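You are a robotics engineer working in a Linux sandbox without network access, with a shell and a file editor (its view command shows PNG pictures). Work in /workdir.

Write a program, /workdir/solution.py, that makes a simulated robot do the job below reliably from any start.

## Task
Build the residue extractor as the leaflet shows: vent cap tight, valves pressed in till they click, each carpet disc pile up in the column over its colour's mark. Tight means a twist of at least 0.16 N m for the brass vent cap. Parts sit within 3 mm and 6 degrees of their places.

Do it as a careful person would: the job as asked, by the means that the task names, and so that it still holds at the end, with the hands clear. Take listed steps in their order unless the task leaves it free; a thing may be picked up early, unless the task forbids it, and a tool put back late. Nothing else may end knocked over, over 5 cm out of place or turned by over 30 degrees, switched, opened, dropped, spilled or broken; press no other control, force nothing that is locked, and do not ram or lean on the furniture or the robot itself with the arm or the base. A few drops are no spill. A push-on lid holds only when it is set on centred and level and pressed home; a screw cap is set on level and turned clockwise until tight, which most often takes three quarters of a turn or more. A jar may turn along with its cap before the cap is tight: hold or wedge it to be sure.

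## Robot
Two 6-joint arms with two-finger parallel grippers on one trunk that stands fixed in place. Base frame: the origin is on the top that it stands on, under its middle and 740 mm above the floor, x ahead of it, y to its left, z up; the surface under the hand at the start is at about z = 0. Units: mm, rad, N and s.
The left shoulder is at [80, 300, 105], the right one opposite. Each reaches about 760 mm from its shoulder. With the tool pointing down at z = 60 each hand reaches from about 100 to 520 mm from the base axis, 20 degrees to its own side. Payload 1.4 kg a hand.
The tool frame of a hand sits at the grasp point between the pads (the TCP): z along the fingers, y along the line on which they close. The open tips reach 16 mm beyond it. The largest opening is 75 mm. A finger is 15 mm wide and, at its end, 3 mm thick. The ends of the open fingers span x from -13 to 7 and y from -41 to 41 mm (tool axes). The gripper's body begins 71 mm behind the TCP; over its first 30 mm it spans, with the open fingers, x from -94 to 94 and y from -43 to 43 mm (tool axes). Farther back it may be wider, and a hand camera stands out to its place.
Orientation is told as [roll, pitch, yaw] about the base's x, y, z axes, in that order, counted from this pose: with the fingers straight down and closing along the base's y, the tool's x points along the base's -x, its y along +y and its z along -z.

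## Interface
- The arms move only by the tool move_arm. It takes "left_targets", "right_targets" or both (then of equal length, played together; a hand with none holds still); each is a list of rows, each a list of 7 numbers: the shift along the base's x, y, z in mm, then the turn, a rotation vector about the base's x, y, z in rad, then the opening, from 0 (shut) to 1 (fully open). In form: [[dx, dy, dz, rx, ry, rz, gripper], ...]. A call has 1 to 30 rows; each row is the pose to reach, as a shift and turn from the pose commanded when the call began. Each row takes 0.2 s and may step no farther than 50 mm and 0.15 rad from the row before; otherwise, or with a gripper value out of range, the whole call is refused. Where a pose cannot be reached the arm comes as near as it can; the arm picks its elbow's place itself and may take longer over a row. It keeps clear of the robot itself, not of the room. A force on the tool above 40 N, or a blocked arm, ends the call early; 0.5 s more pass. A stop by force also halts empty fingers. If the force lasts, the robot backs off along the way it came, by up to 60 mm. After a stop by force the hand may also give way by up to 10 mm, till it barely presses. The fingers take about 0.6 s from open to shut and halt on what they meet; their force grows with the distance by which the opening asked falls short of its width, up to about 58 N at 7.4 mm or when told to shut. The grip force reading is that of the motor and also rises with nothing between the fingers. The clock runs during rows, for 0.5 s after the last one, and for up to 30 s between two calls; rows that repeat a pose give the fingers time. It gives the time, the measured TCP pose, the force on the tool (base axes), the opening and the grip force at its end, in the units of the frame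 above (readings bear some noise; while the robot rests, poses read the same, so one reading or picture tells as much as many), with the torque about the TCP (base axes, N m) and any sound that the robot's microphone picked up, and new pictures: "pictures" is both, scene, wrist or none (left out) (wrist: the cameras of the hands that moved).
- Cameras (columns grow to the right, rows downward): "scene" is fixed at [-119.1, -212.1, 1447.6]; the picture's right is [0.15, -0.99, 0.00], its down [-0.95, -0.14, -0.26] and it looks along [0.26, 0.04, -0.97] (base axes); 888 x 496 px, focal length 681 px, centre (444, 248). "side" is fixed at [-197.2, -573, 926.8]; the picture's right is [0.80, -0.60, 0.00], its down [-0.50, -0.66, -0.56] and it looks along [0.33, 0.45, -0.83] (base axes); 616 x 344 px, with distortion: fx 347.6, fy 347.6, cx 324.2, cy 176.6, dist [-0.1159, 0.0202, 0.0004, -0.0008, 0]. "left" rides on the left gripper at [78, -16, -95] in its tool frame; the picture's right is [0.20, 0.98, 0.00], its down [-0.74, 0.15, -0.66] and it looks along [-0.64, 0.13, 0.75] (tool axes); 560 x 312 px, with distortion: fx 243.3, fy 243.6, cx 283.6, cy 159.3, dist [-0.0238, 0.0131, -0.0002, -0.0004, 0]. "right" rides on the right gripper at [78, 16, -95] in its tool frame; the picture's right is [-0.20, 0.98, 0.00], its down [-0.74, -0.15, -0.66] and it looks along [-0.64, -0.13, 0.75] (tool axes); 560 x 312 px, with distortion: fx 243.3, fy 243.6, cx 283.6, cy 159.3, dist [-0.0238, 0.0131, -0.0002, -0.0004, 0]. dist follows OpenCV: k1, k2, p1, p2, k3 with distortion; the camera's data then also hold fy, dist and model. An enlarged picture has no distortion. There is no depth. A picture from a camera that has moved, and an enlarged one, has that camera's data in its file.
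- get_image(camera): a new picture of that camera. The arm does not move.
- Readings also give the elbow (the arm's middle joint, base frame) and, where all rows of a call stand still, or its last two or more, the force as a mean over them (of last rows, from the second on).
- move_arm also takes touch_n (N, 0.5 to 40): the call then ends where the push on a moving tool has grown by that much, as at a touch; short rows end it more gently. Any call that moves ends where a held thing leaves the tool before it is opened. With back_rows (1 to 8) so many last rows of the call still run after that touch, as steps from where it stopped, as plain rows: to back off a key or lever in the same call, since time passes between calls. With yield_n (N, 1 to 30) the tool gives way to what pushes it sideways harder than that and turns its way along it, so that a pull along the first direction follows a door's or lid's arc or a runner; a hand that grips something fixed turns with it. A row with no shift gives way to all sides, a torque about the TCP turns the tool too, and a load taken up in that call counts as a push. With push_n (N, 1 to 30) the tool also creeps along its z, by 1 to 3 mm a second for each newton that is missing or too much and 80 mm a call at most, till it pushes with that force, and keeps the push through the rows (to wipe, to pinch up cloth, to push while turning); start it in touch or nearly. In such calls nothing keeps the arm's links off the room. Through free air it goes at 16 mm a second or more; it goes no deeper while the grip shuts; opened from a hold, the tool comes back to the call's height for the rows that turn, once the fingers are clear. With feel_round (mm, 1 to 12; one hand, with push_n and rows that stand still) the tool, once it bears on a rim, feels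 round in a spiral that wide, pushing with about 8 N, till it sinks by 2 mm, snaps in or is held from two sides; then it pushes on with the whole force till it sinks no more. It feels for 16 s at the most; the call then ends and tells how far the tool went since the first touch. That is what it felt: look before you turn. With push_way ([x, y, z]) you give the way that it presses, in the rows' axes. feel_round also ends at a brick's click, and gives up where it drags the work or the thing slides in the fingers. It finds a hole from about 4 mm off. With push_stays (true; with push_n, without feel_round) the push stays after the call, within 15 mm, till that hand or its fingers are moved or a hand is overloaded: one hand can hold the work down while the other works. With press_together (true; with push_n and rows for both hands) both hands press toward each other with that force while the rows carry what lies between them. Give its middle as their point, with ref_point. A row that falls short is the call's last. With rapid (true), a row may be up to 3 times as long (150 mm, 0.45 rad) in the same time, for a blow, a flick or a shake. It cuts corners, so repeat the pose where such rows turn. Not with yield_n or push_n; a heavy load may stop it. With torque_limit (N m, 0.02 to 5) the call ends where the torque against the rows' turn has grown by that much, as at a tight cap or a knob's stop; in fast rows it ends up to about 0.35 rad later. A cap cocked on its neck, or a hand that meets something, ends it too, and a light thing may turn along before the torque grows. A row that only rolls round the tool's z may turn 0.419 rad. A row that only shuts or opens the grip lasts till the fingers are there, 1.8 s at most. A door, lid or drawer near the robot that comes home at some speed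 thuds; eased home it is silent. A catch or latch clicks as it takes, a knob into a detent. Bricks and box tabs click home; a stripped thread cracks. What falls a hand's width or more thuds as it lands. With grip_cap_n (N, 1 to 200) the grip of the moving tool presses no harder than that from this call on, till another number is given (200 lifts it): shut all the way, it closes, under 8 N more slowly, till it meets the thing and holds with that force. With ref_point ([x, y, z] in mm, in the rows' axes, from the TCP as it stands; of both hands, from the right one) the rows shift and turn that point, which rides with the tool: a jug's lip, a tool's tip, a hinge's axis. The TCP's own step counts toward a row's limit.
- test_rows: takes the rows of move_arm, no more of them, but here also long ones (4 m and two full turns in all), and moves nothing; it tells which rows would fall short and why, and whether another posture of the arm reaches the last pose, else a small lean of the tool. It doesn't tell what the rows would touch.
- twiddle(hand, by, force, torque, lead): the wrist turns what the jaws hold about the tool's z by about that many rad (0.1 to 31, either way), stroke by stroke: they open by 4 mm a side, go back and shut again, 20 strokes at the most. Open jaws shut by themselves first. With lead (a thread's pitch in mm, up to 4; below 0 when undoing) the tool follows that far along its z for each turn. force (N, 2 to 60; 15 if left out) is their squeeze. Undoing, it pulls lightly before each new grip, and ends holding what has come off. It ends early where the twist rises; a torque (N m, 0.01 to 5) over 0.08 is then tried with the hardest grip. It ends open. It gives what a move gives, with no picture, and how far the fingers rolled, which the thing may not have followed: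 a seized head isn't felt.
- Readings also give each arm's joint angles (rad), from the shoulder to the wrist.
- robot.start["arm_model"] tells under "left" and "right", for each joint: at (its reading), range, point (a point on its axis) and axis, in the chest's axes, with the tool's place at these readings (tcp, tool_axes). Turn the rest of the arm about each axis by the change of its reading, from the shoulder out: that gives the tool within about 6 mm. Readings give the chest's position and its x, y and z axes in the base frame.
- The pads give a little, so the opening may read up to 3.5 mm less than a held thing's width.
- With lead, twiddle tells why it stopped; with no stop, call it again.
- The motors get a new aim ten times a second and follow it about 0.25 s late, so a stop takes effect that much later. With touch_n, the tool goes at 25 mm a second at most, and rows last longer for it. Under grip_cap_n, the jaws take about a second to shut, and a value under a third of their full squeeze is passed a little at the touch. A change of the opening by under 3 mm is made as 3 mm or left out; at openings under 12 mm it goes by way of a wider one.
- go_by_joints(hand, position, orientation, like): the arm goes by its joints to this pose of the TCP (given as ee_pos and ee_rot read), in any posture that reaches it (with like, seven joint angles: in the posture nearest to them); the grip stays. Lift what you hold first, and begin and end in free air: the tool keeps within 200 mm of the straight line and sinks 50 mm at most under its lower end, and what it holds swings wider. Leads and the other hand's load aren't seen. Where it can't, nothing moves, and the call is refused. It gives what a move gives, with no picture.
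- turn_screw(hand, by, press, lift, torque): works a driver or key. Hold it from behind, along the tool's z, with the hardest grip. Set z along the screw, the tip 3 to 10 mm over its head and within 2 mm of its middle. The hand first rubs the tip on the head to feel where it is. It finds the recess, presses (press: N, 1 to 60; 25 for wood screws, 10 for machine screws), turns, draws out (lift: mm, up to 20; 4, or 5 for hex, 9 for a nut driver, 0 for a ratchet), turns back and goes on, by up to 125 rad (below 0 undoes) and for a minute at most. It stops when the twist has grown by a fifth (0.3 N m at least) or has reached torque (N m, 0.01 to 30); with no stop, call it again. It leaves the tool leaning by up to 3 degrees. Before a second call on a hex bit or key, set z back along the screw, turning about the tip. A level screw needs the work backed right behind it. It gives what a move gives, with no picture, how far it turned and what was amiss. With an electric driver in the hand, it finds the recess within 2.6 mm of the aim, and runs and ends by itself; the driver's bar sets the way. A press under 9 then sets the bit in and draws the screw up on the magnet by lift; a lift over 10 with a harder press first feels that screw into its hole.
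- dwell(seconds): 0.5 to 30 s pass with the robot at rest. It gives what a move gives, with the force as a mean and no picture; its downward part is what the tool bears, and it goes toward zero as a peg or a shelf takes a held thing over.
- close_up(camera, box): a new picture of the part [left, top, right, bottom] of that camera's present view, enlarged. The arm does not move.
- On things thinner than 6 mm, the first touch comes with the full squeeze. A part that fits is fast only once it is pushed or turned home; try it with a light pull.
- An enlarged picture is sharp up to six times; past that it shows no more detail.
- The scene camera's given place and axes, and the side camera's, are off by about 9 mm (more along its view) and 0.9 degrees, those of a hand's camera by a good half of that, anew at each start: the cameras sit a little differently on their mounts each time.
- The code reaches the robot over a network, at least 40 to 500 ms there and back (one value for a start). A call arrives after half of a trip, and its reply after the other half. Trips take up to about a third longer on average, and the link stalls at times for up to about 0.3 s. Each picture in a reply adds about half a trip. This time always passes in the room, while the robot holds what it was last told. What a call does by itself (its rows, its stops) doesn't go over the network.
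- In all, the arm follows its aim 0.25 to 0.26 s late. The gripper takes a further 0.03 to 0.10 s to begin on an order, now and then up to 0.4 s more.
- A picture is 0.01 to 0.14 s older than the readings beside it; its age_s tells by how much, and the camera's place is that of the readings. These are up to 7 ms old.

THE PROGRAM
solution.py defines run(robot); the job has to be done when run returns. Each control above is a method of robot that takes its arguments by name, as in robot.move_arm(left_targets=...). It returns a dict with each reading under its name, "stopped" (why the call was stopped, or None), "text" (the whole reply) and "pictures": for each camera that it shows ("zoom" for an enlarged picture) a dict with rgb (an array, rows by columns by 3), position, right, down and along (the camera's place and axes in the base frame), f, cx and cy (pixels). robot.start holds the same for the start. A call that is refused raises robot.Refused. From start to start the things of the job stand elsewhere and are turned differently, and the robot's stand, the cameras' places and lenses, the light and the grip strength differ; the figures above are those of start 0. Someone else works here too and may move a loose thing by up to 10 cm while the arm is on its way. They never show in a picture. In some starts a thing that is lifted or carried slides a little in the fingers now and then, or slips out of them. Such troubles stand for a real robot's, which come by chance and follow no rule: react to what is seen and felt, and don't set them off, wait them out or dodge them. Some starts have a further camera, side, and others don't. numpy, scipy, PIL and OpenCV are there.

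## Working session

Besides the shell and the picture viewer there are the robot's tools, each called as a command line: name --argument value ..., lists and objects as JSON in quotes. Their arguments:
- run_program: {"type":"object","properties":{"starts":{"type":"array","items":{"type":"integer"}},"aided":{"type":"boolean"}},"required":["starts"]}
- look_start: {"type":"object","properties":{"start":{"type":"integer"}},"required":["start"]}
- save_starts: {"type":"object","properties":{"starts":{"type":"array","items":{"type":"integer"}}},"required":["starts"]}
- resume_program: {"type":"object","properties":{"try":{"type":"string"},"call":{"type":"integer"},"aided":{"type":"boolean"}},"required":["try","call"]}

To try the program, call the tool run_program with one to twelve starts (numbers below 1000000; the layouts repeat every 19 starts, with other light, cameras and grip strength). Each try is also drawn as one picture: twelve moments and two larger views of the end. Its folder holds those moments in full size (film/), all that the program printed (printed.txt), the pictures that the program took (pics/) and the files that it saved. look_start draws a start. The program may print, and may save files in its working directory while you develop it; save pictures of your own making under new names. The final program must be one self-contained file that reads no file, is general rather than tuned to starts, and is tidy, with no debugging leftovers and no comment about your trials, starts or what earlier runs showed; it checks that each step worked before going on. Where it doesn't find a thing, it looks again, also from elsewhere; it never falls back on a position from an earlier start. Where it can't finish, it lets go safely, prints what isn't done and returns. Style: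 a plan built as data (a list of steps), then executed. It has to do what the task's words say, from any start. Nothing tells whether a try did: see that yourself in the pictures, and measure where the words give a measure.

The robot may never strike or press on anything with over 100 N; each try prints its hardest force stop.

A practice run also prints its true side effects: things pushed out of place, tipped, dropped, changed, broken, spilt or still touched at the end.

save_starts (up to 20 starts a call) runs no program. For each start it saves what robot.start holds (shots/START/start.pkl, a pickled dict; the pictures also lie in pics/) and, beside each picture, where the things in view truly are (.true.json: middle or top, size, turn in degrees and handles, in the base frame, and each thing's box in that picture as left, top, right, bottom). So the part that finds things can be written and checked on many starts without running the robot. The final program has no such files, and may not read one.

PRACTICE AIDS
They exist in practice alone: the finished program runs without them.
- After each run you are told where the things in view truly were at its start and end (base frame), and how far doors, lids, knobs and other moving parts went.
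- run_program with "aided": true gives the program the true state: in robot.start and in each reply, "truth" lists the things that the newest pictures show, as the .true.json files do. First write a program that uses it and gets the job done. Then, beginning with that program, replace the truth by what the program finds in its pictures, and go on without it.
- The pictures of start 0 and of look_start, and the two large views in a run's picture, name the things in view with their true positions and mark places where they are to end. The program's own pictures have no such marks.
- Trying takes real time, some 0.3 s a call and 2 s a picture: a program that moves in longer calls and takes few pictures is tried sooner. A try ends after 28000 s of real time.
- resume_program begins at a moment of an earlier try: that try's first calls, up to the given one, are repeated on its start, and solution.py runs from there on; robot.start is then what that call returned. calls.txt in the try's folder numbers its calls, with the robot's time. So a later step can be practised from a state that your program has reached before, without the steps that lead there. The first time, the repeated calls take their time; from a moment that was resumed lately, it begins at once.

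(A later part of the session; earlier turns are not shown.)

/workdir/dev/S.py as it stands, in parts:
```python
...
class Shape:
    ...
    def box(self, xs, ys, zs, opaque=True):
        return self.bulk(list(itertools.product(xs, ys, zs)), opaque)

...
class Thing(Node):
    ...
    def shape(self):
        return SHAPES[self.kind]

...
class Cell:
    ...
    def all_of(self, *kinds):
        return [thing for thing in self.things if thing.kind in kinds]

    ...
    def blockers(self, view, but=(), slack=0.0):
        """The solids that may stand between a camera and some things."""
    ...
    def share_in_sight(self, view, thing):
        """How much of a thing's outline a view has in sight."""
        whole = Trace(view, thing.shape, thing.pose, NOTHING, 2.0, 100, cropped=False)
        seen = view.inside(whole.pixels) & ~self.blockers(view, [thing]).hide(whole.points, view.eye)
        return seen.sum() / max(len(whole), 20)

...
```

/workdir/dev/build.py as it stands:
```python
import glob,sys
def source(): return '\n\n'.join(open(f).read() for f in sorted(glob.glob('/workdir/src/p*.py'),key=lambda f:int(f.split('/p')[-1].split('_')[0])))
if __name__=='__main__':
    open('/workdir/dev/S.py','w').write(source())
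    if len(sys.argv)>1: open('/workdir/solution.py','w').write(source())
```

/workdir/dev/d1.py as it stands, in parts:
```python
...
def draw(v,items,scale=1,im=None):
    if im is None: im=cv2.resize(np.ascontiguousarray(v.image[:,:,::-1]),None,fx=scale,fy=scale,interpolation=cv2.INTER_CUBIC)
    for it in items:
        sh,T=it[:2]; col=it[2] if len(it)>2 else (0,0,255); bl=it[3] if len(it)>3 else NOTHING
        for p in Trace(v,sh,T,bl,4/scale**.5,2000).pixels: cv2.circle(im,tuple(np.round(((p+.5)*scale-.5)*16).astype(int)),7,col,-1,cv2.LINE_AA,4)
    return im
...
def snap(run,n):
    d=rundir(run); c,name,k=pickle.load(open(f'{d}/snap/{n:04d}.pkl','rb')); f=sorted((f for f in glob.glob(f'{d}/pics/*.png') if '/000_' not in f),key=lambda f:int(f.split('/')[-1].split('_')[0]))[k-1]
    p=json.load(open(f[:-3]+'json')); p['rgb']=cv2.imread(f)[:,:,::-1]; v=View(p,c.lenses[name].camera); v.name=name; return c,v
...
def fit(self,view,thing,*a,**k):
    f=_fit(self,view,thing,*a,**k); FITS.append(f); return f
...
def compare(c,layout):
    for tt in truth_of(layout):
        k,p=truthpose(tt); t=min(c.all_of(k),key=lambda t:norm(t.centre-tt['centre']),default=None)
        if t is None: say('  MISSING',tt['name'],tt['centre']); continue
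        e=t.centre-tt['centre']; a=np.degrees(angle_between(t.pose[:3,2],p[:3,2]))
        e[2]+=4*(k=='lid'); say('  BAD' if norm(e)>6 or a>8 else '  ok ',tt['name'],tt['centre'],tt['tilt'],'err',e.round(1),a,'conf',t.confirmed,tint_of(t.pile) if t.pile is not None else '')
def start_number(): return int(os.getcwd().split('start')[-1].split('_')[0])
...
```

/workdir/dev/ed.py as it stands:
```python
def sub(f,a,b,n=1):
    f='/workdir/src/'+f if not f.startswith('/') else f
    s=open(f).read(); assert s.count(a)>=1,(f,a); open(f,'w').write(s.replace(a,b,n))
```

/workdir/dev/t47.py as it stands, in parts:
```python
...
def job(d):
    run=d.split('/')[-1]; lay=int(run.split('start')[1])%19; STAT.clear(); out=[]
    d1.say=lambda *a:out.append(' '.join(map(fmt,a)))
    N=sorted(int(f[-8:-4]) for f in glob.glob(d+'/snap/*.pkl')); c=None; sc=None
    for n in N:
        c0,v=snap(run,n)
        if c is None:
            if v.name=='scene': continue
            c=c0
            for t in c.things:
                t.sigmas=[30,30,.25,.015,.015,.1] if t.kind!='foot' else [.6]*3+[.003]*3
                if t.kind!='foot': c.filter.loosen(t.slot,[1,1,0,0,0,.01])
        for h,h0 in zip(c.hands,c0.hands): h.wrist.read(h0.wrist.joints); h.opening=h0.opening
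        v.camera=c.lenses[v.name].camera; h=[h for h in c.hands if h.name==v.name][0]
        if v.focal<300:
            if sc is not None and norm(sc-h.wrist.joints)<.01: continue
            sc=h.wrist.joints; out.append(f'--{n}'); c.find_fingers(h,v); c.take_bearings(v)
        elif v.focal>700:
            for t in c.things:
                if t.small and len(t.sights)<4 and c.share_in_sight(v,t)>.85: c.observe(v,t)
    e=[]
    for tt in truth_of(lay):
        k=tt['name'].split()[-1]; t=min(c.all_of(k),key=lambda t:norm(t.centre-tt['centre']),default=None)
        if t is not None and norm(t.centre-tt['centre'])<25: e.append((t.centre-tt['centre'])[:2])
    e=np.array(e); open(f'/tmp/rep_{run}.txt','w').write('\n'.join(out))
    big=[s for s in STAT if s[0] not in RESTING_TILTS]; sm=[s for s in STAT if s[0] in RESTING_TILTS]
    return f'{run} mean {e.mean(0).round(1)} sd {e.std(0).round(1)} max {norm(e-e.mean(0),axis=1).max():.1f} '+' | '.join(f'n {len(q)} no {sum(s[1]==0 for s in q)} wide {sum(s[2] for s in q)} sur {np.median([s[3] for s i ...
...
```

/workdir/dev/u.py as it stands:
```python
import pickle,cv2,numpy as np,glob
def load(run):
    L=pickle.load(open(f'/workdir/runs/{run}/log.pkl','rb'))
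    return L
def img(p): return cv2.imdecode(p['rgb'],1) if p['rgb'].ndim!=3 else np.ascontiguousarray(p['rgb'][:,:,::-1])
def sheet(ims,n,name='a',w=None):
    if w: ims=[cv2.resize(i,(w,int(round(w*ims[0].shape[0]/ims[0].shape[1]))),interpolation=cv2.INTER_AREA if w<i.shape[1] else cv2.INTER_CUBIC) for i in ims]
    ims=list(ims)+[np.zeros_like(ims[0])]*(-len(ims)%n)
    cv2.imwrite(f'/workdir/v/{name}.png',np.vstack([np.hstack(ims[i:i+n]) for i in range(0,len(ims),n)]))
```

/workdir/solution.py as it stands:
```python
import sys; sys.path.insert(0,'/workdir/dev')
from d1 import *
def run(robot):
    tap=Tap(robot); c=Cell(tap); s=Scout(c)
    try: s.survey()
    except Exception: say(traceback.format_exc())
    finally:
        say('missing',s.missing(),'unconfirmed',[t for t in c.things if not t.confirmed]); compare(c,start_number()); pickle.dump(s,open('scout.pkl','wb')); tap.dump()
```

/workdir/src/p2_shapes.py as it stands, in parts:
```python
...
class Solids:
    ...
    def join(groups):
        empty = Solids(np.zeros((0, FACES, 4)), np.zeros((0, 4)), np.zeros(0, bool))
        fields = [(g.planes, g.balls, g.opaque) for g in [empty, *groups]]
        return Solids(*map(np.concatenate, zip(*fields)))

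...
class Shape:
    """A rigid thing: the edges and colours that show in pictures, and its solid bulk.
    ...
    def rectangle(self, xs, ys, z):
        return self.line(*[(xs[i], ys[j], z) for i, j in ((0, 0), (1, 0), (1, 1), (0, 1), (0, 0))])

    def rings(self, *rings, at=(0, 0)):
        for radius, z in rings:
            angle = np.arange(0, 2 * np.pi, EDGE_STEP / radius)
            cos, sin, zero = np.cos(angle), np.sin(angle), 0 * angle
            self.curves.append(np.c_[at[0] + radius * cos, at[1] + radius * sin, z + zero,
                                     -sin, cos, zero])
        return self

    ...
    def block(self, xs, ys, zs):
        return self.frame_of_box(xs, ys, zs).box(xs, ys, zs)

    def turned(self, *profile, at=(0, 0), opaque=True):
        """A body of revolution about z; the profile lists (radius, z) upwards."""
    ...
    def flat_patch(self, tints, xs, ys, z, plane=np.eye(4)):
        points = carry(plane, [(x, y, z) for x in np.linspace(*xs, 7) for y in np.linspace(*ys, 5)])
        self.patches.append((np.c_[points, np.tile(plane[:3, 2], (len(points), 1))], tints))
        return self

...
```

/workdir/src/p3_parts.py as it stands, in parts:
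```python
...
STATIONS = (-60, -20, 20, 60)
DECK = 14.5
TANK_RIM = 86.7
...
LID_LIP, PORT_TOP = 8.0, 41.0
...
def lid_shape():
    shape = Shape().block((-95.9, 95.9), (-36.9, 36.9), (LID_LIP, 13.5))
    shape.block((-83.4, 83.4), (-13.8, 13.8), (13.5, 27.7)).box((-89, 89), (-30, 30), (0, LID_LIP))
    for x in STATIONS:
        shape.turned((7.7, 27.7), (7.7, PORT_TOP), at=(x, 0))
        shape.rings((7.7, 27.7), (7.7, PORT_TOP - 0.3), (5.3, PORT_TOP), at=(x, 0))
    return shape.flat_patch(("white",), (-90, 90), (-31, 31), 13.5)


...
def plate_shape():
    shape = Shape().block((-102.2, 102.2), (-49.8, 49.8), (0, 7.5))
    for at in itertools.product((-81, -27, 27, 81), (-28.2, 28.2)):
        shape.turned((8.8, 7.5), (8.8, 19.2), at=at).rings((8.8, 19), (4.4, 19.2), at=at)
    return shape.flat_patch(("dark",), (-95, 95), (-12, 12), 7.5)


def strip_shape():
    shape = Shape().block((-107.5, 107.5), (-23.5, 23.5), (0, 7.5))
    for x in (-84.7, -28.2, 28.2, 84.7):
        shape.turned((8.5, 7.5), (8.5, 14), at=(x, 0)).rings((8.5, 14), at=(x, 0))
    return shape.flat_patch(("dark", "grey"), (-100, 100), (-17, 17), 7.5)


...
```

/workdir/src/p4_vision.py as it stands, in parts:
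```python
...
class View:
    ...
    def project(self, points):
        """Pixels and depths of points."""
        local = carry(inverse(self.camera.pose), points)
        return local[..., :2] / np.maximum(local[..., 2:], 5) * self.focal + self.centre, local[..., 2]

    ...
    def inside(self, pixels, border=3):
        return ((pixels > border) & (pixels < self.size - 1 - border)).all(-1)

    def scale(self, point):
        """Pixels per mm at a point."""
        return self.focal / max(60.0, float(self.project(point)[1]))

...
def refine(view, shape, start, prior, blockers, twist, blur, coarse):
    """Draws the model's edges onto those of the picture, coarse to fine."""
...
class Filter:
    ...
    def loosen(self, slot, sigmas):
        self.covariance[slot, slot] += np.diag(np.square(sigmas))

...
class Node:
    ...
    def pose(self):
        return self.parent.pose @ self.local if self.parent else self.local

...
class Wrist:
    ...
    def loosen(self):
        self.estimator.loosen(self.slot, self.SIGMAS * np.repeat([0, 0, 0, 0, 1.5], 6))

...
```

View /workdir/start0/pics/000_scene.png

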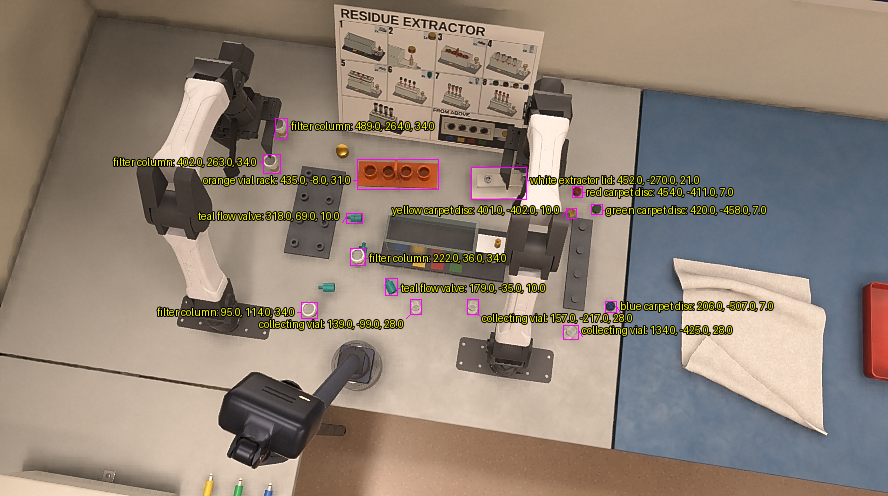

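```bash
cd /workdir/dev; python - <<'E'
from ed import sub
sub('p3_parts.py','''(13.5, 27.7)).box((-89, 89), (-30, 30), (0, LID_LIP))''','''(13.5, 27.7)).box((-89, 89), (-30, 30), (0, LID_LIP))
    shape.rectangle((-89, 89), (-30, 30), 0)''')
sub('/workdir/dev/d1.py',"e[2]+=4*(k=='lid'); ","")
E
python build.py; grep -h "strip" /tmp/rep_*.txt | awk '{print $NF, $0}' | sort -k8 | grep -E " (1\.[0-9]|2\.[0-9])px" | cut -c1-150 | head -40; grep -n -E "^--|strip" /tmp/rep_017_start190.txt | head -40
```

```text
0.2]       fit right strip m 0.71/0.72 n 105 sur 3 1.0px [-0.7  0.3 -0.8 -0.5  0.4  0.2]
0.3]       fit right strip m 0.47/0.54 n 108 sur 6 1.1px [ 1.1 -0.3 -2.5  1.1  0.7  0.3]
0.9]       fit right strip m 0.46/0.53 n 108 sur 8 1.1px [ 0.6 -0.8 -2.7  1.6  0.6  0.9]
0.8]       fit right strip m 0.48/0.53 n 111 sur 9 1.1px [ 0.3  0.3 -4.   1.3  0.6  0.8]
]       fit right strip m 0.79/0.81 n 117 sur 3 1.4px [-1.7  0.5 -1.4  0.5 -0.6  1. ]
-0.5]       fit right strip m 0.54/0.60 n 118 sur 16 1.2px [-3.9  1.5 -2.8  1.6  1.6 -0.5]
-0.5]       fit right strip m 0.63/0.70 n 124 sur 7 1.0px [ 0.6  0.6 -0.1 -1.4  2.  -0.5]
0.9]       fit right strip m 0.45/0.50 n 125 sur 7 1.1px [ 0.6 -3.2 -2.5  0.8  0.9  0.9]
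0.1]       fit right strip m 0.59/0.63 n 132 sur 5 1.4px [-2.4  1.1 -0.9  0.   0.4  0.1]
0.3]       fit right strip m 0.51/0.54 n 134 sur 9 1.0px [-0.3  2.9 -2.5  0.8  0.7  0.3]
0.1]       fit right strip m 0.73/0.78 n 139 sur 3 1.2px [-0.5 -0.7 -1.5 -0.5 -0.1  0.1]
0.1]       fit right strip m 0.61/0.64 n 173 sur 3 1.2px [-1.3  0.6 -0.8  0.5  0.6  0.1]
-0.2]       fit right strip m 0.61/0.62 n 177 sur 1 1.3px [ 0.1  0.6 -0.8  0.  -0.  -0.2]
-0.4]       fit right strip m 0.61/0.62 n 182 sur 2 1.3px [-0.4  0.8 -1.2  0.2 -0.1 -0.4]
-0.5]       fit right strip m 0.65/0.66 n 183 sur 4 1.2px [-0.2 -0.6 -0.9  0.2 -0.  -0.5]
-0.1]       fit right strip m 0.58/0.63 n 184 sur 2 1.0px [ 0.   0.7 -1.7  1.1 -0.4 -0.1]
-0.8]       fit right strip m 0.61/0.65 n 186 sur 12 1.2px [-1.4  0.6 -4.2  0.8  0.2 -0.8]
0.1]       fit right strip m 0.53/0.59 n 190 sur 5 1.4px [ 0.1 -0.4 -2.3 -0.1 -0.1  0.1]
0.5]       fit right strip m 0.60/0.62 n 194 sur 5 1.1px [-1.   4.  -2.6  1.5  0.5  0.5]
]       fit right strip m 0.71/0.76 n 199 sur 11 1.2px [-2.5 -2.3 -2.4  0.7  0.3 -1. ]
-0.2]       fit right strip m 0.65/0.71 n 221 sur 3 1.0px [-0.7  0.  -2.7  0.4 -0.1 -0.2]
-0.3]       fit right strip m 0.57/0.60 n 257 sur 3 1.0px [-0.6 -2.1 -1.1  0.1  0.2 -0.3]
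0.3]       fit right strip m 0.55/0.60 n 257 sur 7 1.0px [ 0.4  2.  -2.4  0.3  0.3  0.3]
]       fit right strip m 0.67/0.74 WIDE n 114 sur 7 1.3px [10.9 -4.  -8.4  2.4 -2.2  2. ]
-0.4]       fit right strip m 0.65/0.83 WIDE n 119 sur 5 1.0px [ 4.6  1.4 -7.4 -2.1 -0.2 -0.4]
-0.5]       fit right strip m 0.42/0.50 WIDE n 120 sur 3 1.0px [-4.6  2.9 -6.7  0.5 -0.5 -0.5]
1.5]       fit right strip m 0.60/0.78 WIDE n 126 sur 6 1.0px [ 1.   1.4 -8.7  4.4  1.7  1.5]
2.1]       fit right strip m 0.48/0.75 WIDE n 133 sur 9 1.2px [-6.3 -7.7 -8.5 -1.9  0.9  2.1]
-0.2]       fit right strip m 0.62/0.78 WIDE n 135 sur 13 1.5px [-15.3   4.3  -4.9  -0.9  -0.7  -0.2]
]       fit right strip m 0.64/0.72 WIDE n 146 sur 5 1.5px [-10.   -1.5  -2.4   0.9   0.5  -0. ]
0.1]       fit right strip m 0.43/0.64 WIDE n 149 sur 5 1.2px [-4.1  0.6 -4.6  3.   3.1  0.1]
0.8]       fit right strip m 0.36/0.58 WIDE n 149 sur 5 1.4px [-3.5 -5.2 -6.4  2.   0.5  0.8]
]       fit right strip m 0.39/0.48 WIDE n 152 sur 2 1.1px [-3.8 -0.6  0.  -2.6 -1.3 -0. ]
1.6]       fit right strip m 0.51/0.67 WIDE n 162 sur 13 1.3px [-15.1  -5.   -6.1   0.1  -2.2   1.6]
0.5]       fit right strip m 0.53/0.68 WIDE n 164 sur 4 1.1px [ 0.3 -2.3 -5.5  3.4 -1.8  0.5]
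-0.3]       fit right strip m 0.48/0.65 WIDE n 172 sur 9 1.1px [ 2.8 -2.9 -9.3 -4.2  1.3 -0.3]
0.1]       fit right strip m 0.54/0.62 WIDE n 173 sur 3 1.2px [ 4.3  1.2 -2.5  2.5  1.3  0.1]
2.6]       fit right strip m 0.42/0.57 WIDE n 176 sur 14 1.1px [-1.6 -7.  -9.  -5.1 -2.7  2.6]
0.9]       fit right strip m 0.67/0.74 WIDE n 177 sur 4 1.3px [-4.3  1.8 -5.1 -2.5 -1.4  0.9]
]       fit right strip m 0.45/0.67 WIDE n 179 sur 7 1.4px [-4.9 -3.8 -6.1  0.5  3.8 -2. ]
1:--28
6:      fit left strip m 0.48/0.54 n 94 sur 11 0.5px [ 1.9  1.7 -4.   0.6 -0.1  0.4]
7:--30
11:      fit left strip m 0.37/0.57 WIDE n 110 sur 5 0.7px [-3.6 -2.5 -4.7  1.8  2.6 -2.4]
15:--35
19:      fit left strip m 0.56/0.60 n 56 sur 3 0.6px [-2.4  2.2 -1.1  0.5  0.5 -0.2]
21:--41
27:      fit right strip m 0.45/0.50 n 125 sur 7 1.1px [ 0.6 -3.2 -2.5  0.8  0.9  0.9]
31:--46
38:--51
45:--56
49:      fit left strip m 0.47/0.52 n 122 sur 3 0.5px [ 2.2 -0.2  0.  -0.2 -0.3 -0.2]
52:--65
54:      fit left strip m 0.52/0.53 n 60 sur 1 0.4px [ 2.3  0.4  1.6 -0.2 -0.2  0.3]
58:--74
59:      fit right strip m 0.41/0.52 WIDE n 214 sur 11 1.0px [-4.1 -5.8 -5.9  2.1 -4.7  3.2]
70:--86
71:--92
72:--98
77:--104
81:--112
84:      fit left strip m 0.27/0.58 WIDE n 48 sur 3 0.6px [ 6.7  1.7  0.6 -0.7 -0.2  0.9]
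87:--121
88:      fit right strip m 0.79/0.81 n 117 sur 3 1.4px [-1.7  0.5 -1.4  0.5 -0.6  1. ]
92:--129
93:      fit right strip m 0.45/0.67 WIDE n 179 sur 7 1.4px [-4.9 -3.8 -6.1  0.5  3.8 -2. ]
96:--139
99:      fit right strip m 0.49/0.65 WIDE n 196 sur 3 1.0px [ 5.2 -1.6 -4.  -1.   0.2  1.6]
101:--146
105:      fit right strip m 0.36/0.58 WIDE n 149 sur 5 1.4px [-3.5 -5.2 -6.4  2.   0.5  0.8]
106:--151
108:      fit right strip m 0.53/0.59 n 190 sur 5 1.4px [ 0.1 -0.4 -2.3 -0.1 -0.1  0.1]
109:--156
111:      fit right strip m 0.61/0.62 n 182 sur 2 1.3px [-0.4  0.8 -1.2  0.2 -0.1 -0.4]
112:--161
114:      fit right strip m 0.61/0.62 n 177 sur 1 1.3px [ 0.1  0.6 -0.8  0.  -0.  -0.2]
115:--168
117:      fit left strip m 0.43/0.64 WIDE n 76 sur 3 0.7px [ 6.5 -1.3  1.4 -1.7 -1.6 -1.3]
119:--177
121:--183
```

```bash
cd /workdir/dev; cat > t48.py <<'E'
from d1 import *
import sys
# collect the best close views of the strip
ims=[]
for d in sorted(glob.glob('/workdir/runs/017_*'))[:8]:
    run=d.split('/')[-1]; best=None
    for f in sorted(glob.glob(d+'/snap/*.pkl'))[::1]:
        c,name,k=pickle.load(open(f,'rb'))
        if name=='scene' or not c.all_of('strip'): continue
        t=c.all_of('strip')[0]; n=int(f[-8:-4]); L=c.lenses[name]
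        px,dep=L.project(t.centre)
        if not (L.inside(px,60) and dep>50): continue
        c,v=snap(run,n); px,dep=v.project(t.centre)
        t=c.all_of('strip')[0]
        sc=v.scale(t.centre)*min(1,c.share_in_sight(v,t)*1.5)**2
        if v.inside(px,30) and (best is None or sc>best[0]): best=(sc,n,c,v,t)
    if best:
        sc,n,c,v,t=best; f=c.fit(v,t,1.); print(run,n,sc,f.merit,f.pose[:3,3])
        px=v.project(t.points)[0]; lo=np.maximum(px.min(0)-25,0).astype(int); hi=(px.max(0)+25).astype(int)
        for it in ([],[(t.shape,f.pose)]):
            im=draw(v,it,3)[lo[1]*3:hi[1]*3,lo[0]*3:hi[0]*3]; s=min(450/im.shape[1],400/im.shape[0]); im=cv2.resize(im,None,fx=s,fy=s,interpolation=cv2.INTER_AREA); o=np.zeros((400,450,3),np.uint8); o[:im.shape[0],:im.shape[1]]=im[:400,:450]; ims.append(o)
sheet(ims[:12],4,'a',w=450)
E
python t48.py
```

```text
017_start190 144 1.0543414037536452 0.6323396722288487 [ 289.58 -436.98   -6.58]
017_start191 117 1.3430321372430292 0.6522626517538457 [ 290.39 -386.39   -9.66]
017_start192 65 1.1005368845987777 0.5848329941178503 [ 294.52 -637.3   -14.39]
017_start193 136 2.025738814165785 0.6200175698802143 [ 294.11 -446.25   -9.74]
017_start194 131 0.6406720029123354 0.5260458968390168 [ 276.44 -633.01   -4.27]
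017_start197 71 2.1068488110010213 0.5458738056679785 [ 227.35 -329.07  -12.5 ]
017_start199 109 2.1799731980961288 0.5243875905343438 [ 276.57 -411.36  -10.04]
017_start200 44 0.9295650185698103 0.5800266442006431 [ 244.63 -479.16   -0.9 ]
```

View /workdir/v/a.png

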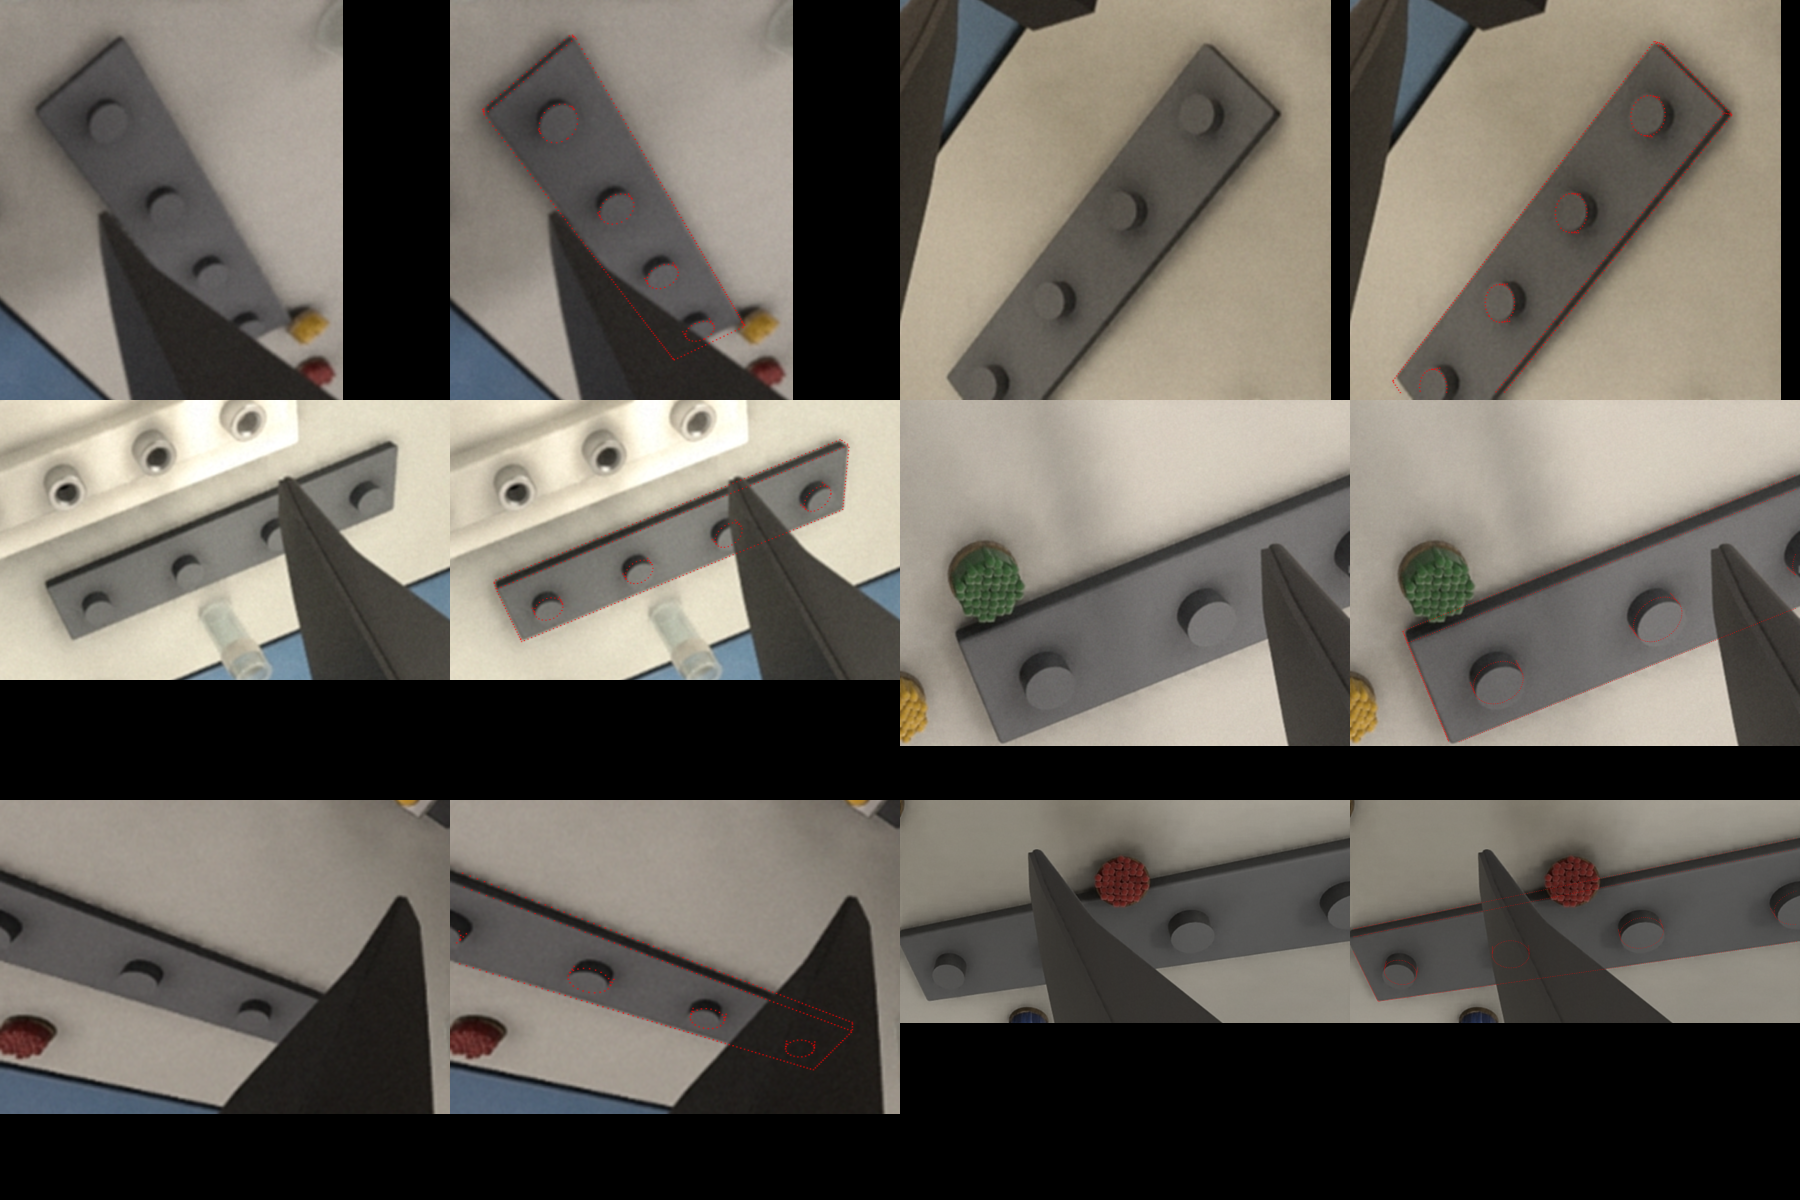

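```bash
cd /workdir/dev; cat > t49.py <<'E'
from d1 import *
import sys
kind=sys.argv[1]; V=[]
for d in sorted(glob.glob('/workdir/runs/017_*')):
    run=d.split('/')[-1]; cand=[]
    for f in sorted(glob.glob(d+'/snap/*.pkl')):
        c,name,k=pickle.load(open(f,'rb'))
        if name=='scene' or not c.all_of(kind): continue
        t=c.all_of(kind)[0]; n=int(f[-8:-4]); L=c.lenses[name]
        px,dep=L.project(t.centre)
        if not (L.inside(px,60) and 50<dep<420) or c.share_in_sight(L,t)<.6: continue
        c,v=snap(run,n); t=c.all_of(kind)[0]; sh=c.share_in_sight(v,t)
        if sh>.65: cand.append((v.scale(t.centre)*sh,n,c,v,t))
    for sc,n,c,v,t in sorted(cand,key=lambda x:-x[0])[:2]:
        f=c.fit(v,t,1.5)
        if f.merit>.45: V.append((v,f.pose,c.blockers(v,[t]),run,n))
print(len(V))
def mk(p):
    L,W,H,r,h,yy,ri=p; s=Shape().block((-L,L),(-W,W),(0,H))
    for at in itertools.product((-81,-27,27,81),(0,) if kind=='strip' else (-yy,yy)):
        s.turned((r,H),(r,h),at=at).rings((r,h),at=at)
        if kind=='plate': s.rings((ri,h),at=at)
    return s
pr=np.diag(np.square([3,3,3,.02,.02,.02]))
def score(p,upd=False):
    s=mk(p); m=[]
    for i,(v,T,bl,run,n) in enumerate(V):
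        f=refine(v,s,T,pr*(4 if upd else 1),bl,np.zeros(6),4 if upd else 1.6,1); m.append(f.support)
        if upd: V[i]=(v,f.pose,bl,run,n)
    return np.mean(m)
p=np.array([102.8,22.4,7.2,8.1,15,0,0] if kind=='strip' else [102.2,49.8,7.5,8.8,19.2,28.2,4.4])
for _ in range(3): score(p,True)
for st in (1,.5,.25):
    for i in range(5 if kind=='strip' else 7):
        b=score(p)
        for sg in (1,-1):
            while True:
                q=p.copy(); q[i]+=sg*st; x=score(q)
                if x>b+.0005: b,p=x,q
                else: break
    print(st,p,score(p,True))
print(np.array([T[2,3] for v,T,*_ in V]))
E
(python t49.py strip > /tmp/a.txt &) ; python t49.py plate; sleep 20; cat /tmp/a.txt
```

```text
19
1 [102.2  49.8   6.5   8.8  19.2  28.2   4.4] 0.6749388835997425
0.5 [102.2  50.3   6.5   8.8  19.7  28.2   4.4] 0.6795724330609868
0.25 [102.7   50.3    6.75   8.8   19.7   28.2    4.4 ] 0.6851758282796995
[-0.62 -0.37  0.22  0.01  0.04 -0.24 -0.6  -4.24 -0.19 -0.98  2.45  3.58  0.22  1.58 -0.2   1.87  1.77 -0.81  0.73]
21
1 [101.8  22.4   6.2   8.1  15.    0.    0. ] 0.7876496146807932
0.5 [102.3  22.4   6.2   8.1  15.    0.    0. ] 0.7882083389664438
0.25 [102.3   22.4    6.2    7.85  15.     0.     0.  ] 0.7913894363458854
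[ 2.5   2.68  2.02  1.58 -2.    6.    1.28  1.32  1.81  1.7   2.97  2.98  9.68 24.98  6.6   6.97  6.87  4.63  6.38  2.84  2.03]
```

```bash
cd /workdir/dev; python - <<'E'
from ed import sub
sub('p3_parts.py','''    shape = Shape().block((-102.2, 102.2), (-49.8, 49.8), (0, 7.5))
    for at in itertools.product((-81, -27, 27, 81), (-28.2, 28.2)):
        shape.turned((8.8, 7.5), (8.8, 19.2), at=at).rings((8.8, 19), (4.4, 19.2), at=at)
    return shape.flat_patch(("dark",), (-95, 95), (-12, 12), 7.5)''','''    shape = Shape().block((-102.6, 102.6), (-50.2, 50.2), (0, SLAB))
    for at in itertools.product((-81, -27, 27, 81), (-28.2, 28.2)):
        shape.turned((8.8, SLAB), (8.8, 19.6), at=at).rings((8.8, 19.6), (4.4, 19.6), at=at)
    return shape.flat_patch(("dark",), (-95, 95), (-12, 12), SLAB)''')
sub('p3_parts.py','''    shape = Shape().block((-107.5, 107.5), (-23.5, 23.5), (0, 7.5))
    for x in (-84.7, -28.2, 28.2, 84.7):
        shape.turned((8.5, 7.5), (8.5, 14), at=(x, 0)).rings((8.5, 14), at=(x, 0))
    return shape.flat_patch(("dark", "grey"), (-100, 100), (-17, 17), 7.5)''','''    shape = Shape().block((-102.6, 102.6), (-22.4, 22.4), (0, SLAB))
    for x in (-81, -27, 27, 81):
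        shape.turned((7.9, SLAB), (7.9, 15.2), at=(x, 0)).rings((7.9, 15.2), at=(x, 0))
    return shape.flat_patch(("dark", "grey"), (-96, 96), (-17, 17), SLAB)''')
sub('p3_parts.py','DECK = 14.5','SLAB, DECK = 6.6, 14.5')
sub('p10_scout.py','* 7.5 /','* SLAB /')
sub('t47.py'.join(['/workdir/dev/','']),'''                t.sigmas=[30''','''                if t.kind in('lid','strip'):
                    t.middle=t.shape.middle; t.local[2,3]=0; c.filter.loosen(t.slot,[3,3,0,0,0,.01])
                t.sigmas=[30''')
E
python build.py; time python t47.py; cat /tmp/rep_*.txt | grep WIDE | awk '{print $3}' | sort | uniq -c;  cat /tmp/rep_*.txt | grep -E " fit " | awk '{print $3}' | sort | uniq -c
```

```text
017_start190 mean [-1.5 -0.9] sd [2.9 1.6] max 6.0 n 59 no 2 wide 8 sur 1.9 | n 33 no 4 wide 0 sur 2.7
017_start191 mean [-0.4  2. ] sd [1.5 0.8] max 3.0 n 64 no 1 wide 4 sur 2.2 | n 37 no 0 wide 2 sur 2.5
017_start192 mean [-1.3 -0.9] sd [0.9 1.3] max 3.0 n 63 no 3 wide 5 sur 1.7 | n 34 no 3 wide 4 sur 2.5
017_start193 mean [-2.3 -3.7] sd [1.9 1.6] max 5.1 n 59 no 1 wide 8 sur 2.5 | n 34 no 0 wide 1 sur 2.1
017_start194 mean [-10.   -2.5] sd [2.5 2.4] max 4.6 n 73 no 5 wide 9 sur 1.7 | n 33 no 2 wide 0 sur 2.9
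017_start197 mean [-2.6  3.4] sd [2.1 1.5] max 4.4 n 52 no 1 wide 3 sur 1.6 | n 30 no 2 wide 0 sur 2.1
017_start199 mean [0.1 1.7] sd [1.4 1.2] max 2.9 n 70 no 2 wide 10 sur 1.7 | n 22 no 3 wide 0 sur 3.4
017_start200 mean [-4.5  1.6] sd [1.2 1.4] max 3.9 n 49 no 0 wide 12 sur 2.5 | n 21 no 0 wide 1 sur 3.9
017_start201 mean [-5.3 -3.4] sd [2.8 2.1] max 5.7 n 59 no 0 wide 11 sur 2.5 | n 23 no 2 wide 2 sur 5.7
017_start204 mean [4.6 0.2] sd [1.1 1.3] max 3.1 n 52 no 1 wide 3 sur 2.3 | n 23 no 2 wide 1 sur 2.9
017_start207 mean [-2.4  2.4] sd [2.1 1.1] max 3.8 n 46 no 0 wide 2 sur 1.1 | n 23 no 2 wide 0 sur 2.9
017_start208 mean [-0.1 -2.2] sd [3.  0.9] max 5.1 n 41 no 0 wide 6 sur 3.0 | n 25 no 0 wide 0 sur 3.0
     12 base
      1 cap
      1 column
      5 disc
     32 foot
     17 leaflet
      5 lid
      6 plate
      2 rack
      7 strip
      1 valve
      3 vial
    121 base
     13 cap
     66 column
    102 disc
     75 foot
     55 leaflet
    115 lid
     75 plate
     87 rack
    143 strip
     68 valve
     69 vial
real	1m13.210s
user	2m24.113s
sys	0m1.164s
```

```bash
cd /workdir/dev; cat /tmp/rep_*.txt | grep -E "foot|leaflet" | grep WIDE | sort -k3,3 -k2,2 | cut -c1-130
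```

```text
      fit left foot m 0.17/0.72 WIDE n 32 sur 9 0.7px [-13.2   1.    0.8   0.1  -0.7   0.6]
      fit left foot m 0.20/0.90 WIDE n 32 sur 5 0.7px [-9.7  0.1  0.1 -0.2 -0.   0. ]
      fit left foot m 0.22/0.92 WIDE n 32 sur 3 0.7px [-6.9 -0.9 -0.9 -0.4 -0.1 -0.1]
      fit left foot m 0.80/0.88 WIDE n 34 sur 1 0.7px [-2.8  0.3  0.6 -0.2 -0.7 -0.6]
      fit left foot m 0.82/0.93 WIDE n 66 sur 3 0.9px [ 4.6 -1.5 -4.9  0.6 -0.7 -0.2]
      fit left foot m 0.87/0.95 WIDE n 33 sur 1 1.1px [-2.   2.5  1.4 -0.2  0.1  0.1]
      fit left foot m 0.87/0.97 WIDE n 57 sur 3 1.3px [ 6.5  0.2 -1.4  0.5 -0.9 -0.4]
      fit left foot m 0.88/0.95 WIDE n 45 sur 1 0.9px [-3.2  1.9 -1.2 -1.   0.   0.1]
      fit right foot m 0.06/0.90 WIDE n 45 sur 16 1.4px [-13.1 -11.7   0.6  -1.1  -0.1   1.3]
      fit right foot m 0.19/0.88 WIDE n 37 sur 18 0.9px [14.8 15.4 10.1 -0.6 -0.2 -2.4]
      fit right foot m 0.19/0.94 WIDE n 63 sur 11 1.3px [ -7.6 -12.6  -1.1   0.1   0.2  -0. ]
      fit right foot m 0.20/0.93 WIDE n 66 sur 13 1.3px [ -4.4 -14.9   3.9  -0.2  -0.3   0.6]
      fit right foot m 0.39/0.95 WIDE n 50 sur 3 1.1px [-1.3 -6.7  1.3 -0.3 -0.3  0.7]
      fit right foot m 0.39/0.97 WIDE n 41 sur 2 1.4px [-5.3  1.  -0.1 -0.2  0.1 -0.2]
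      fit right foot m 0.62/0.86 WIDE n 30 sur 0 1.2px [ 0.  -1.1 -1.5 -0.6  0.1  0.2]
      fit right foot m 0.68/0.75 WIDE n 28 sur 0 0.5px [ 1.4 -0.6 -1.8  0.1  0.2 -0.6]
      fit right foot m 0.68/0.76 WIDE n 37 sur 3 0.6px [-3.3  3.6  5.2 -1.4 -0.3  0.6]
      fit right foot m 0.73/0.96 WIDE n 59 sur 4 1.2px [-4.9  5.7  0.3  0.4 -1.2 -1. ]
      fit right foot m 0.74/0.96 WIDE n 41 sur 1 1.3px [ 0.3 -3.2 -0.4  0.1 -0.2 -0.1]
      fit right foot m 0.76/0.93 WIDE n 41 sur 6 1.5px [-9.8  1.9 -2.4 -0.6  0.3 -0.4]
      fit right foot m 0.80/0.87 WIDE n 35 sur 1 1.0px [ 1.6 -2.2 -2.1 -0.  -0.5  0.1]
      fit right foot m 0.81/0.92 WIDE n 30 sur 1 1.4px [-3.1  1.8  1.3 -0.2 -0.4 -0.6]
      fit right foot m 0.81/0.95 WIDE n 66 sur 9 1.5px [-10.2   8.8   0.6   0.    0.1  -1.6]
      fit right foot m 0.83/0.92 WIDE n 43 sur 3 0.9px [-2.7  6.7 -4.8  0.2 -0.3 -1.1]
      fit right foot m 0.83/0.93 WIDE n 26 sur 0 0.6px [-0.6  1.2  1.7  0.8 -0.1  0.6]
      fit right foot m 0.85/0.93 WIDE n 51 sur 1 1.0px [-2.5  1.2 -2.9  1.4  0.  -0. ]
      fit right foot m 0.85/0.94 WIDE n 42 sur 1 0.8px [-0.5  1.4 -2.3  0.5 -0.1 -0.4]
      fit right foot m 0.85/0.94 WIDE n 49 sur 2 0.6px [ 6.5  1.7  0.8 -1.   0.4 -1.4]
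      fit right foot m 0.85/0.97 WIDE n 65 sur 4 1.4px [-7.9  3.   0.8 -0.   0.2 -0.8]
      fit right foot m 0.87/0.95 WIDE n 28 sur 0 0.9px [-1.4  2.3 -0.3 -0.5  0.  -0.2]
      fit right foot m 0.89/0.97 WIDE n 65 sur 2 1.2px [ 0.7  6.  -2.5 -0.3  0.  -0.1]
      fit right foot m 0.90/0.97 WIDE n 62 sur 1 1.2px [-0.8 -2.5  0.6  1.  -0.2 -0.1]
      fit left leaflet m 0.45/0.79 WIDE n 148 sur 6 0.7px [ 3.7 -8.4  1.5  0.8  1.4  0.8]
      fit left leaflet m 0.71/0.85 WIDE n 194 sur 2 0.8px [ 2.2 -3.9  2.7 -1.4 -0.2 -1.9]
      fit left leaflet m 0.76/0.85 WIDE n 129 sur 2 0.6px [ 1.3 -1.8  4.7  0.2  0.3  0.3]
      fit left leaflet m 0.78/0.85 WIDE n 191 sur 3 0.7px [-3.8  4.1  5.   0.   0.   0.4]
      fit left leaflet m 0.84/0.92 WIDE n 259 sur 3 1.3px [-2.7 -0.9  4.7  1.1  1.1  1.8]
      fit right leaflet m 0.61/0.70 WIDE n 211 sur 2 0.7px [ 2.   1.8  0.2 -1.1 -2.8 -1. ]
      fit right leaflet m 0.62/0.87 WIDE n 390 sur 7 4.1px [-5.8 -0.1 -9.2  0.8 -0.   0.2]
      fit right leaflet m 0.72/0.87 WIDE n 212 sur 2 1.0px [-2.3 -4.4  2.5  0.4 -0.1  0.5]
      fit right leaflet m 0.73/0.81 WIDE n 237 sur 2 1.0px [ 3.   3.7 -0.6 -0.9  1.4 -0.4]
      fit right leaflet m 0.74/0.82 WIDE n 184 sur 1 0.6px [ 3.  -1.9  1.9  0.6  0.7  1. ]
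      fit right leaflet m 0.74/0.84 WIDE n 163 sur 1 0.7px [ 3.4 -0.6  0.4  0.4  2.  -0. ]
      fit right leaflet m 0.74/0.94 WIDE n 263 sur 1 1.0px [-0.5  0.4  4.7  0.2  0.1 -0.8]
      fit right leaflet m 0.76/0.94 WIDE n 239 sur 1 0.9px [ 0.9  1.8  3.4  0.3  0.8 -0.3]
      fit right leaflet m 0.78/0.88 WIDE n 124 sur 2 0.7px [-0.4  2.4  1.1  1.7  0.8  2.6]
      fit right leaflet m 0.79/0.87 WIDE n 439 sur 1 2.5px [-0.9  1.7 -1.3  1.1  0.9  0.8]
      fit right leaflet m 0.80/0.88 WIDE n 231 sur 2 0.7px [ 3.3  1.3  0.8 -0.2  2.  -0.4]
      fit right leaflet m 0.85/0.93 WIDE n 256 sur 2 1.5px [-0.2 -3.1  3.1 -0.2  1.1  1. ]
```

```bash
cd /workdir; ls runs | tr '\n' ' '; ls runs/016*/ | head -20; for d in runs/014* runs/015* runs/016*; do grep -l "snap" $d/out.txt $d/printed.txt 2>/dev/null; done
```

```text
002_start0 003_start0 003_start19 003_start38 004_start0 005_start0 006_start0 007_start0 007_start19 008_start0 008_start19 009_start0 010_start0 011_start0 011_start19 011_start38 011_start57 012_start0 012_start19 012_start38 012_start57 013_start0 013_start19 013_start38 013_start57 013_start76 013_start95 014_start76 015_start1 015_start10 015_start2 015_start3 015_start4 015_start5 015_start6 015_start7 015_start8 015_start9 016_start114 016_start116 016_start118 016_start121 016_start124 016_start131 017_start190 017_start191 017_start192 017_start193 017_start194 017_start197 017_start199 017_start200 017_start201 017_start204 017_start207 017_start208 runs/016_start114/:
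calls.txt
dbg
film
film.png
log.pkl
out.txt
pics
printed.txt
scout.pkl
snap
solution.py

runs/016_start116/:
calls.txt
dbg
film
film.png
log.pkl
out.txt
runs/014_start76/out.txt
```

```bash
cd /workdir; cat runs/014_start76/solution.py; grep -E "press|snap" runs/014_start76/out.txt | cut -c1-220| head -30; grep -E "turn|cap " runs/013_start0/out.txt | cut -c1-200 | tail -32
```

```text
import sys,traceback,os; sys.path.insert(0,'/workdir/dev')
from e0 import *
def push(c,h,t,lid,local,forces):
    pt=t.local[:3,3]; tip,e=miss(t,shifted(lid.pose@local,-UP*1.5)); q=solve_joints(h.side,nudged(h.pose,e,tip)); last=0
    for F in forces:
        a=h.wrist.reading_for(q)+h.leads.mean(0)
        r=h.send([a+h.bias(q,-UP*f,pt) for f in list(np.linspace(last,F,3)[1:])+[F]]); last=F
        p=t.pose[:3,3]-(lid.pose@local)[:3,3]; say('press',F,p,t.pose[:3,2],*rd(c,h),((h.aim-h.wrist.joints)*1000).round(),h.opening)
        v=c.zoom(h.name,h.lens,carry(t.pose,t.shape.balls[:,:3]),25); f=fit_shape(v,t.shape,t.pose,np.diag([9,9,25,.003,.003,.003]),c.blockers(v,t)); g=fit_shape(v,lid.shape,lid.pose,np.diag([9,9,25,.001,.001,.001]),c.blockers(v,lid))
        cv2.imwrite(f'dbg/{c.robot.n:04d}.jpg',draw(v,[(t.shape,f.pose),(lid.shape,g.pose)],1.3)); P=inverse(g.pose@local)@f.pose; say('     seen',P[:3,3],P[:3,2],f.support,g.support)
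        if 'click' in r['text'] or norm(p[:2])>12: break
    h.send([a+h.bias(q,-UP*f,pt) for f in np.linspace(last,0,4)[1:]]); h.send([h.rest_aim])
def regrip(c,h,t,pitch):
    if norm(c.other(h).joints[1:]-FOLDED[1:])>.2: park(c,c.other(h))
    T=aimed(h,carry(t.pose,[0,0,24]),pitch)@frame([0,0,-9]); st=Stance(0,T,UP*25,30.)
    pick(c,h,t,Grip(inverse(t.pose)@T,19),st,60,False)
def run(robot):
    tap,c=resume(robot,'013_start76','valve-20')
    try:
        L,R=c.hands; lid=of(c,'lid')[0]; v=of(c,'valve')[0]; loc=frame([-20,0,PORT_TOP]); h=R
        regrip(c,h,v,12); push(c,h,v,lid,loc,(4,8,12,16,20,25,30,35)); release(c,h,v,36,lid,UP*25); look(c,h,[lid,v],margin=25); truth(tap,'valve')
        v=of(c,'valve')[1]; loc=frame([20,0,PORT_TOP]); h,s1=bring(c,v,lid,loc,9,[c.things[0],lid],None,squeeze=60); down(c,h,v,lid,loc,3,True,[lid])
        push(c,h,v,lid,loc,(4,8,11,14,17,20,24)); release(c,h,v,40,lid,UP*25); look(c,h,[lid,v],margin=25); truth(tap,'valve')
    except Exception: say(traceback.format_exc())
    finally: tap.dump()
[8 134s] press 4 [-0.38  0.07 -1.1 ] [-0.   -0.01  1.  ] [-3.  -2.8  0.9] [ 0.03 -0.08 -0.02] [ 1. 19. -3. 10. -0.  0.] 17.90
[10 136s] press 8 [-0.55 -0.09 -2.73] [ 0.   -0.01  1.  ] [-2.5 -2.3  2.9] [-0.01 -0.05  0.  ] [ 0. 27.  9.  9. -0.  0.] 17.90
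[12 138s] press 12 [-0.61 -0.02 -4.84] [ 0.01 -0.01  1.  ] [-2.3 -1.5  5.7] [-0.03 -0.03 -0.02] [ 1. 33. 22. 10.  1. -0.] 17.90
[14 139s] press 16 [-1.15  0.04 -5.68] [ 0.01 -0.01  1.  ] [-1.3 -0.5 10. ] [-0.03  0.07  0.  ] [-2. 45. 32. 10.  2. -1.] 17.90
[16 141s] press 20 [-1.26  0.09 -7.08] [ 0.02 -0.    1.  ] [-2.1 -1.1 12.8] [-0.03 -0.01 -0.01] [ 0. 54. 44. 11.  4. -0.] 17.90
[18 142s]   ! move_arm None ['heard: snap']
[18 142s] press 25 [ -1.64  -0.11 -10.83] [0.03 0.   1.  ] [ 0.   1.4 17.1] [-0.02  0.13 -0.02] [-1. 58. 58. 10.  3. -1.] 17.90
[20 144s] press 30 [ -1.85  -0.   -11.2 ] [0.03 0.   1.  ] [-1.  -0.6 20.1] [0.08 0.09 0.  ] [-1. 75. 73. 11.  6. -0.] 17.90
[22 146s] press 35 [ -3.21  -1.04 -14.59] [0.04 0.01 1.  ] [-0.4  0.4 24.8] [-0.01  0.09  0.01] [-0. 85. 81. 12.  6. -1.] 17.90
```

```bash
cd /workdir; grep -lE " turn " runs/01[123]*/out.txt; for f in $(grep -lE "s\] turn " runs/01[23]*/out.txt | tail -1); do grep -E "s\] (turn|cap |regrip)" $f | cut -c1-170 | tail -34; done; tail -15 runs/013_start19/printed.txt | cut -c1-400
```

```text
runs/011_start0/out.txt
```

```bash
cd /workdir; for f in runs/011_start0/out.txt runs/012_start0/out.txt runs/013_start0/out.txt; do echo $f; grep -E "turn|cap |regrip|twid" $f | grep -v "fit " | cut -c1-150 | tail -22; done
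```

```text
runs/011_start0/out.txt
[82 188s] turn 12.43 lag [ -7.  21.  -6. -21.  -7.  23.] [-4.3 -1.2  1.6] [0.11 0.17 0.1 ] 26.60
[83 189s] turn 12.87 lag [ -6.  26.  -8. -29. -24.  24.] [-4.3 -2.8  2.3] [-0.03  0.18  0.06] 26.60
[84 191s] turn 13.32 lag [ -6.  28.  -9. -35. -19.  23.] [-3.2 -2.3  2.5] [0.07 0.19 0.09] 26.60
[85 193s] turn 13.75 lag [ -5.  24.  -7. -37. -11.  25.] [-3.  -1.7  1.7] [ 0.05 -0.08  0.1 ] 26.60
[86 194s] turn 14.20 lag [ -5.  -6.  23. -36.  17.  25.] [ 2.4 -0.1  5.6] [ 0.13 -0.1   0.13] 26.60
[87 196s] turn 14.62 lag [-5. -8. 24.  7. -2. 27.] [3.  0.  4.5] [ 0.06 -0.15  0.07] 26.60
[88 198s] turn 15.07 lag [-5. -9. 26. 10. -1. 23.] [4.2 0.3 5.5] [ 0.01 -0.15  0.12] 26.60
[89 199s] turn 15.43 lag [ 5. -9. 27. 16. -2. 26.] [ 3.4 -1.   4.3] [-0.13 -0.16  0.1 ] 26.60
[91 201s] cap [140.12  -0.27  80.48] [ 0.01 -0.    1.  ]
[93 212s] regrip miss [-4.64 -3.15  0.05] [-0.78  0.61  0.1 ]
[95 216s] turn 15.86 lag [ -6.  19.  -8. -16. -17.  23.] [-2.9 -2.4  0.8] [0.06 0.25 0.12] 26.30
[96 218s] turn 16.30 lag [ -8.  22.  -8. -28. -26.  23.] [-4.  -0.5  3.1] [0.02 0.25 0.08] 26.30
[97 219s] turn 16.74 lag [ -6.  25.  -9. -32. -17.  20.] [-5.9 -0.7  1.9] [0.01 0.   0.11] 26.30
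[98 221s] turn 17.15 lag [ -9.  26. -10. -31. -12.  46.] [-3.2 -0.7  2.9] [-0.07  0.1   0.3 ] 26.30
[99 223s] turn 17.58 lag [ -7. -11.  22. -23.   0.  41.] [ 4.3 -0.2  5.5] [0.04 0.05 0.29] 26.30
[100 225s] turn 18.00 lag [ -7. -10.  21.  14.  -6.  42.] [5.4 0.2 3.8] [ 0.07 -0.02  0.31] 26.30
[101 226s] turn 18.43 lag [-9. -6. 18. 18.  1. 31.] [4.6 0.8 5.2] [-0.1  -0.04  0.17] 26.60
[102 228s] turn 18.84 lag [  0. -10.  20.  29.  16.  35.] [ 4.1 -0.3  3.7] [-0.14 -0.09  0.19] 26.60
[104 229s] cap [140.1   -0.25  80.2 ] [ 0. -0.  1.]
[106 241s] regrip miss [-4.2  -3.26 -0.35] [ 0.19  1.44 -0.27]
[108 244s] turn 19.24 lag [-12. -16.  17. -55. -45.  65.] [-3.9 -3.4 -0.4] [0.1  0.03 0.26] 26.60
[110 245s] cap [139.81  -0.17  80.36] [-0.  0.  1.]
runs/012_start0/out.txt
runs/013_start0/out.txt
```

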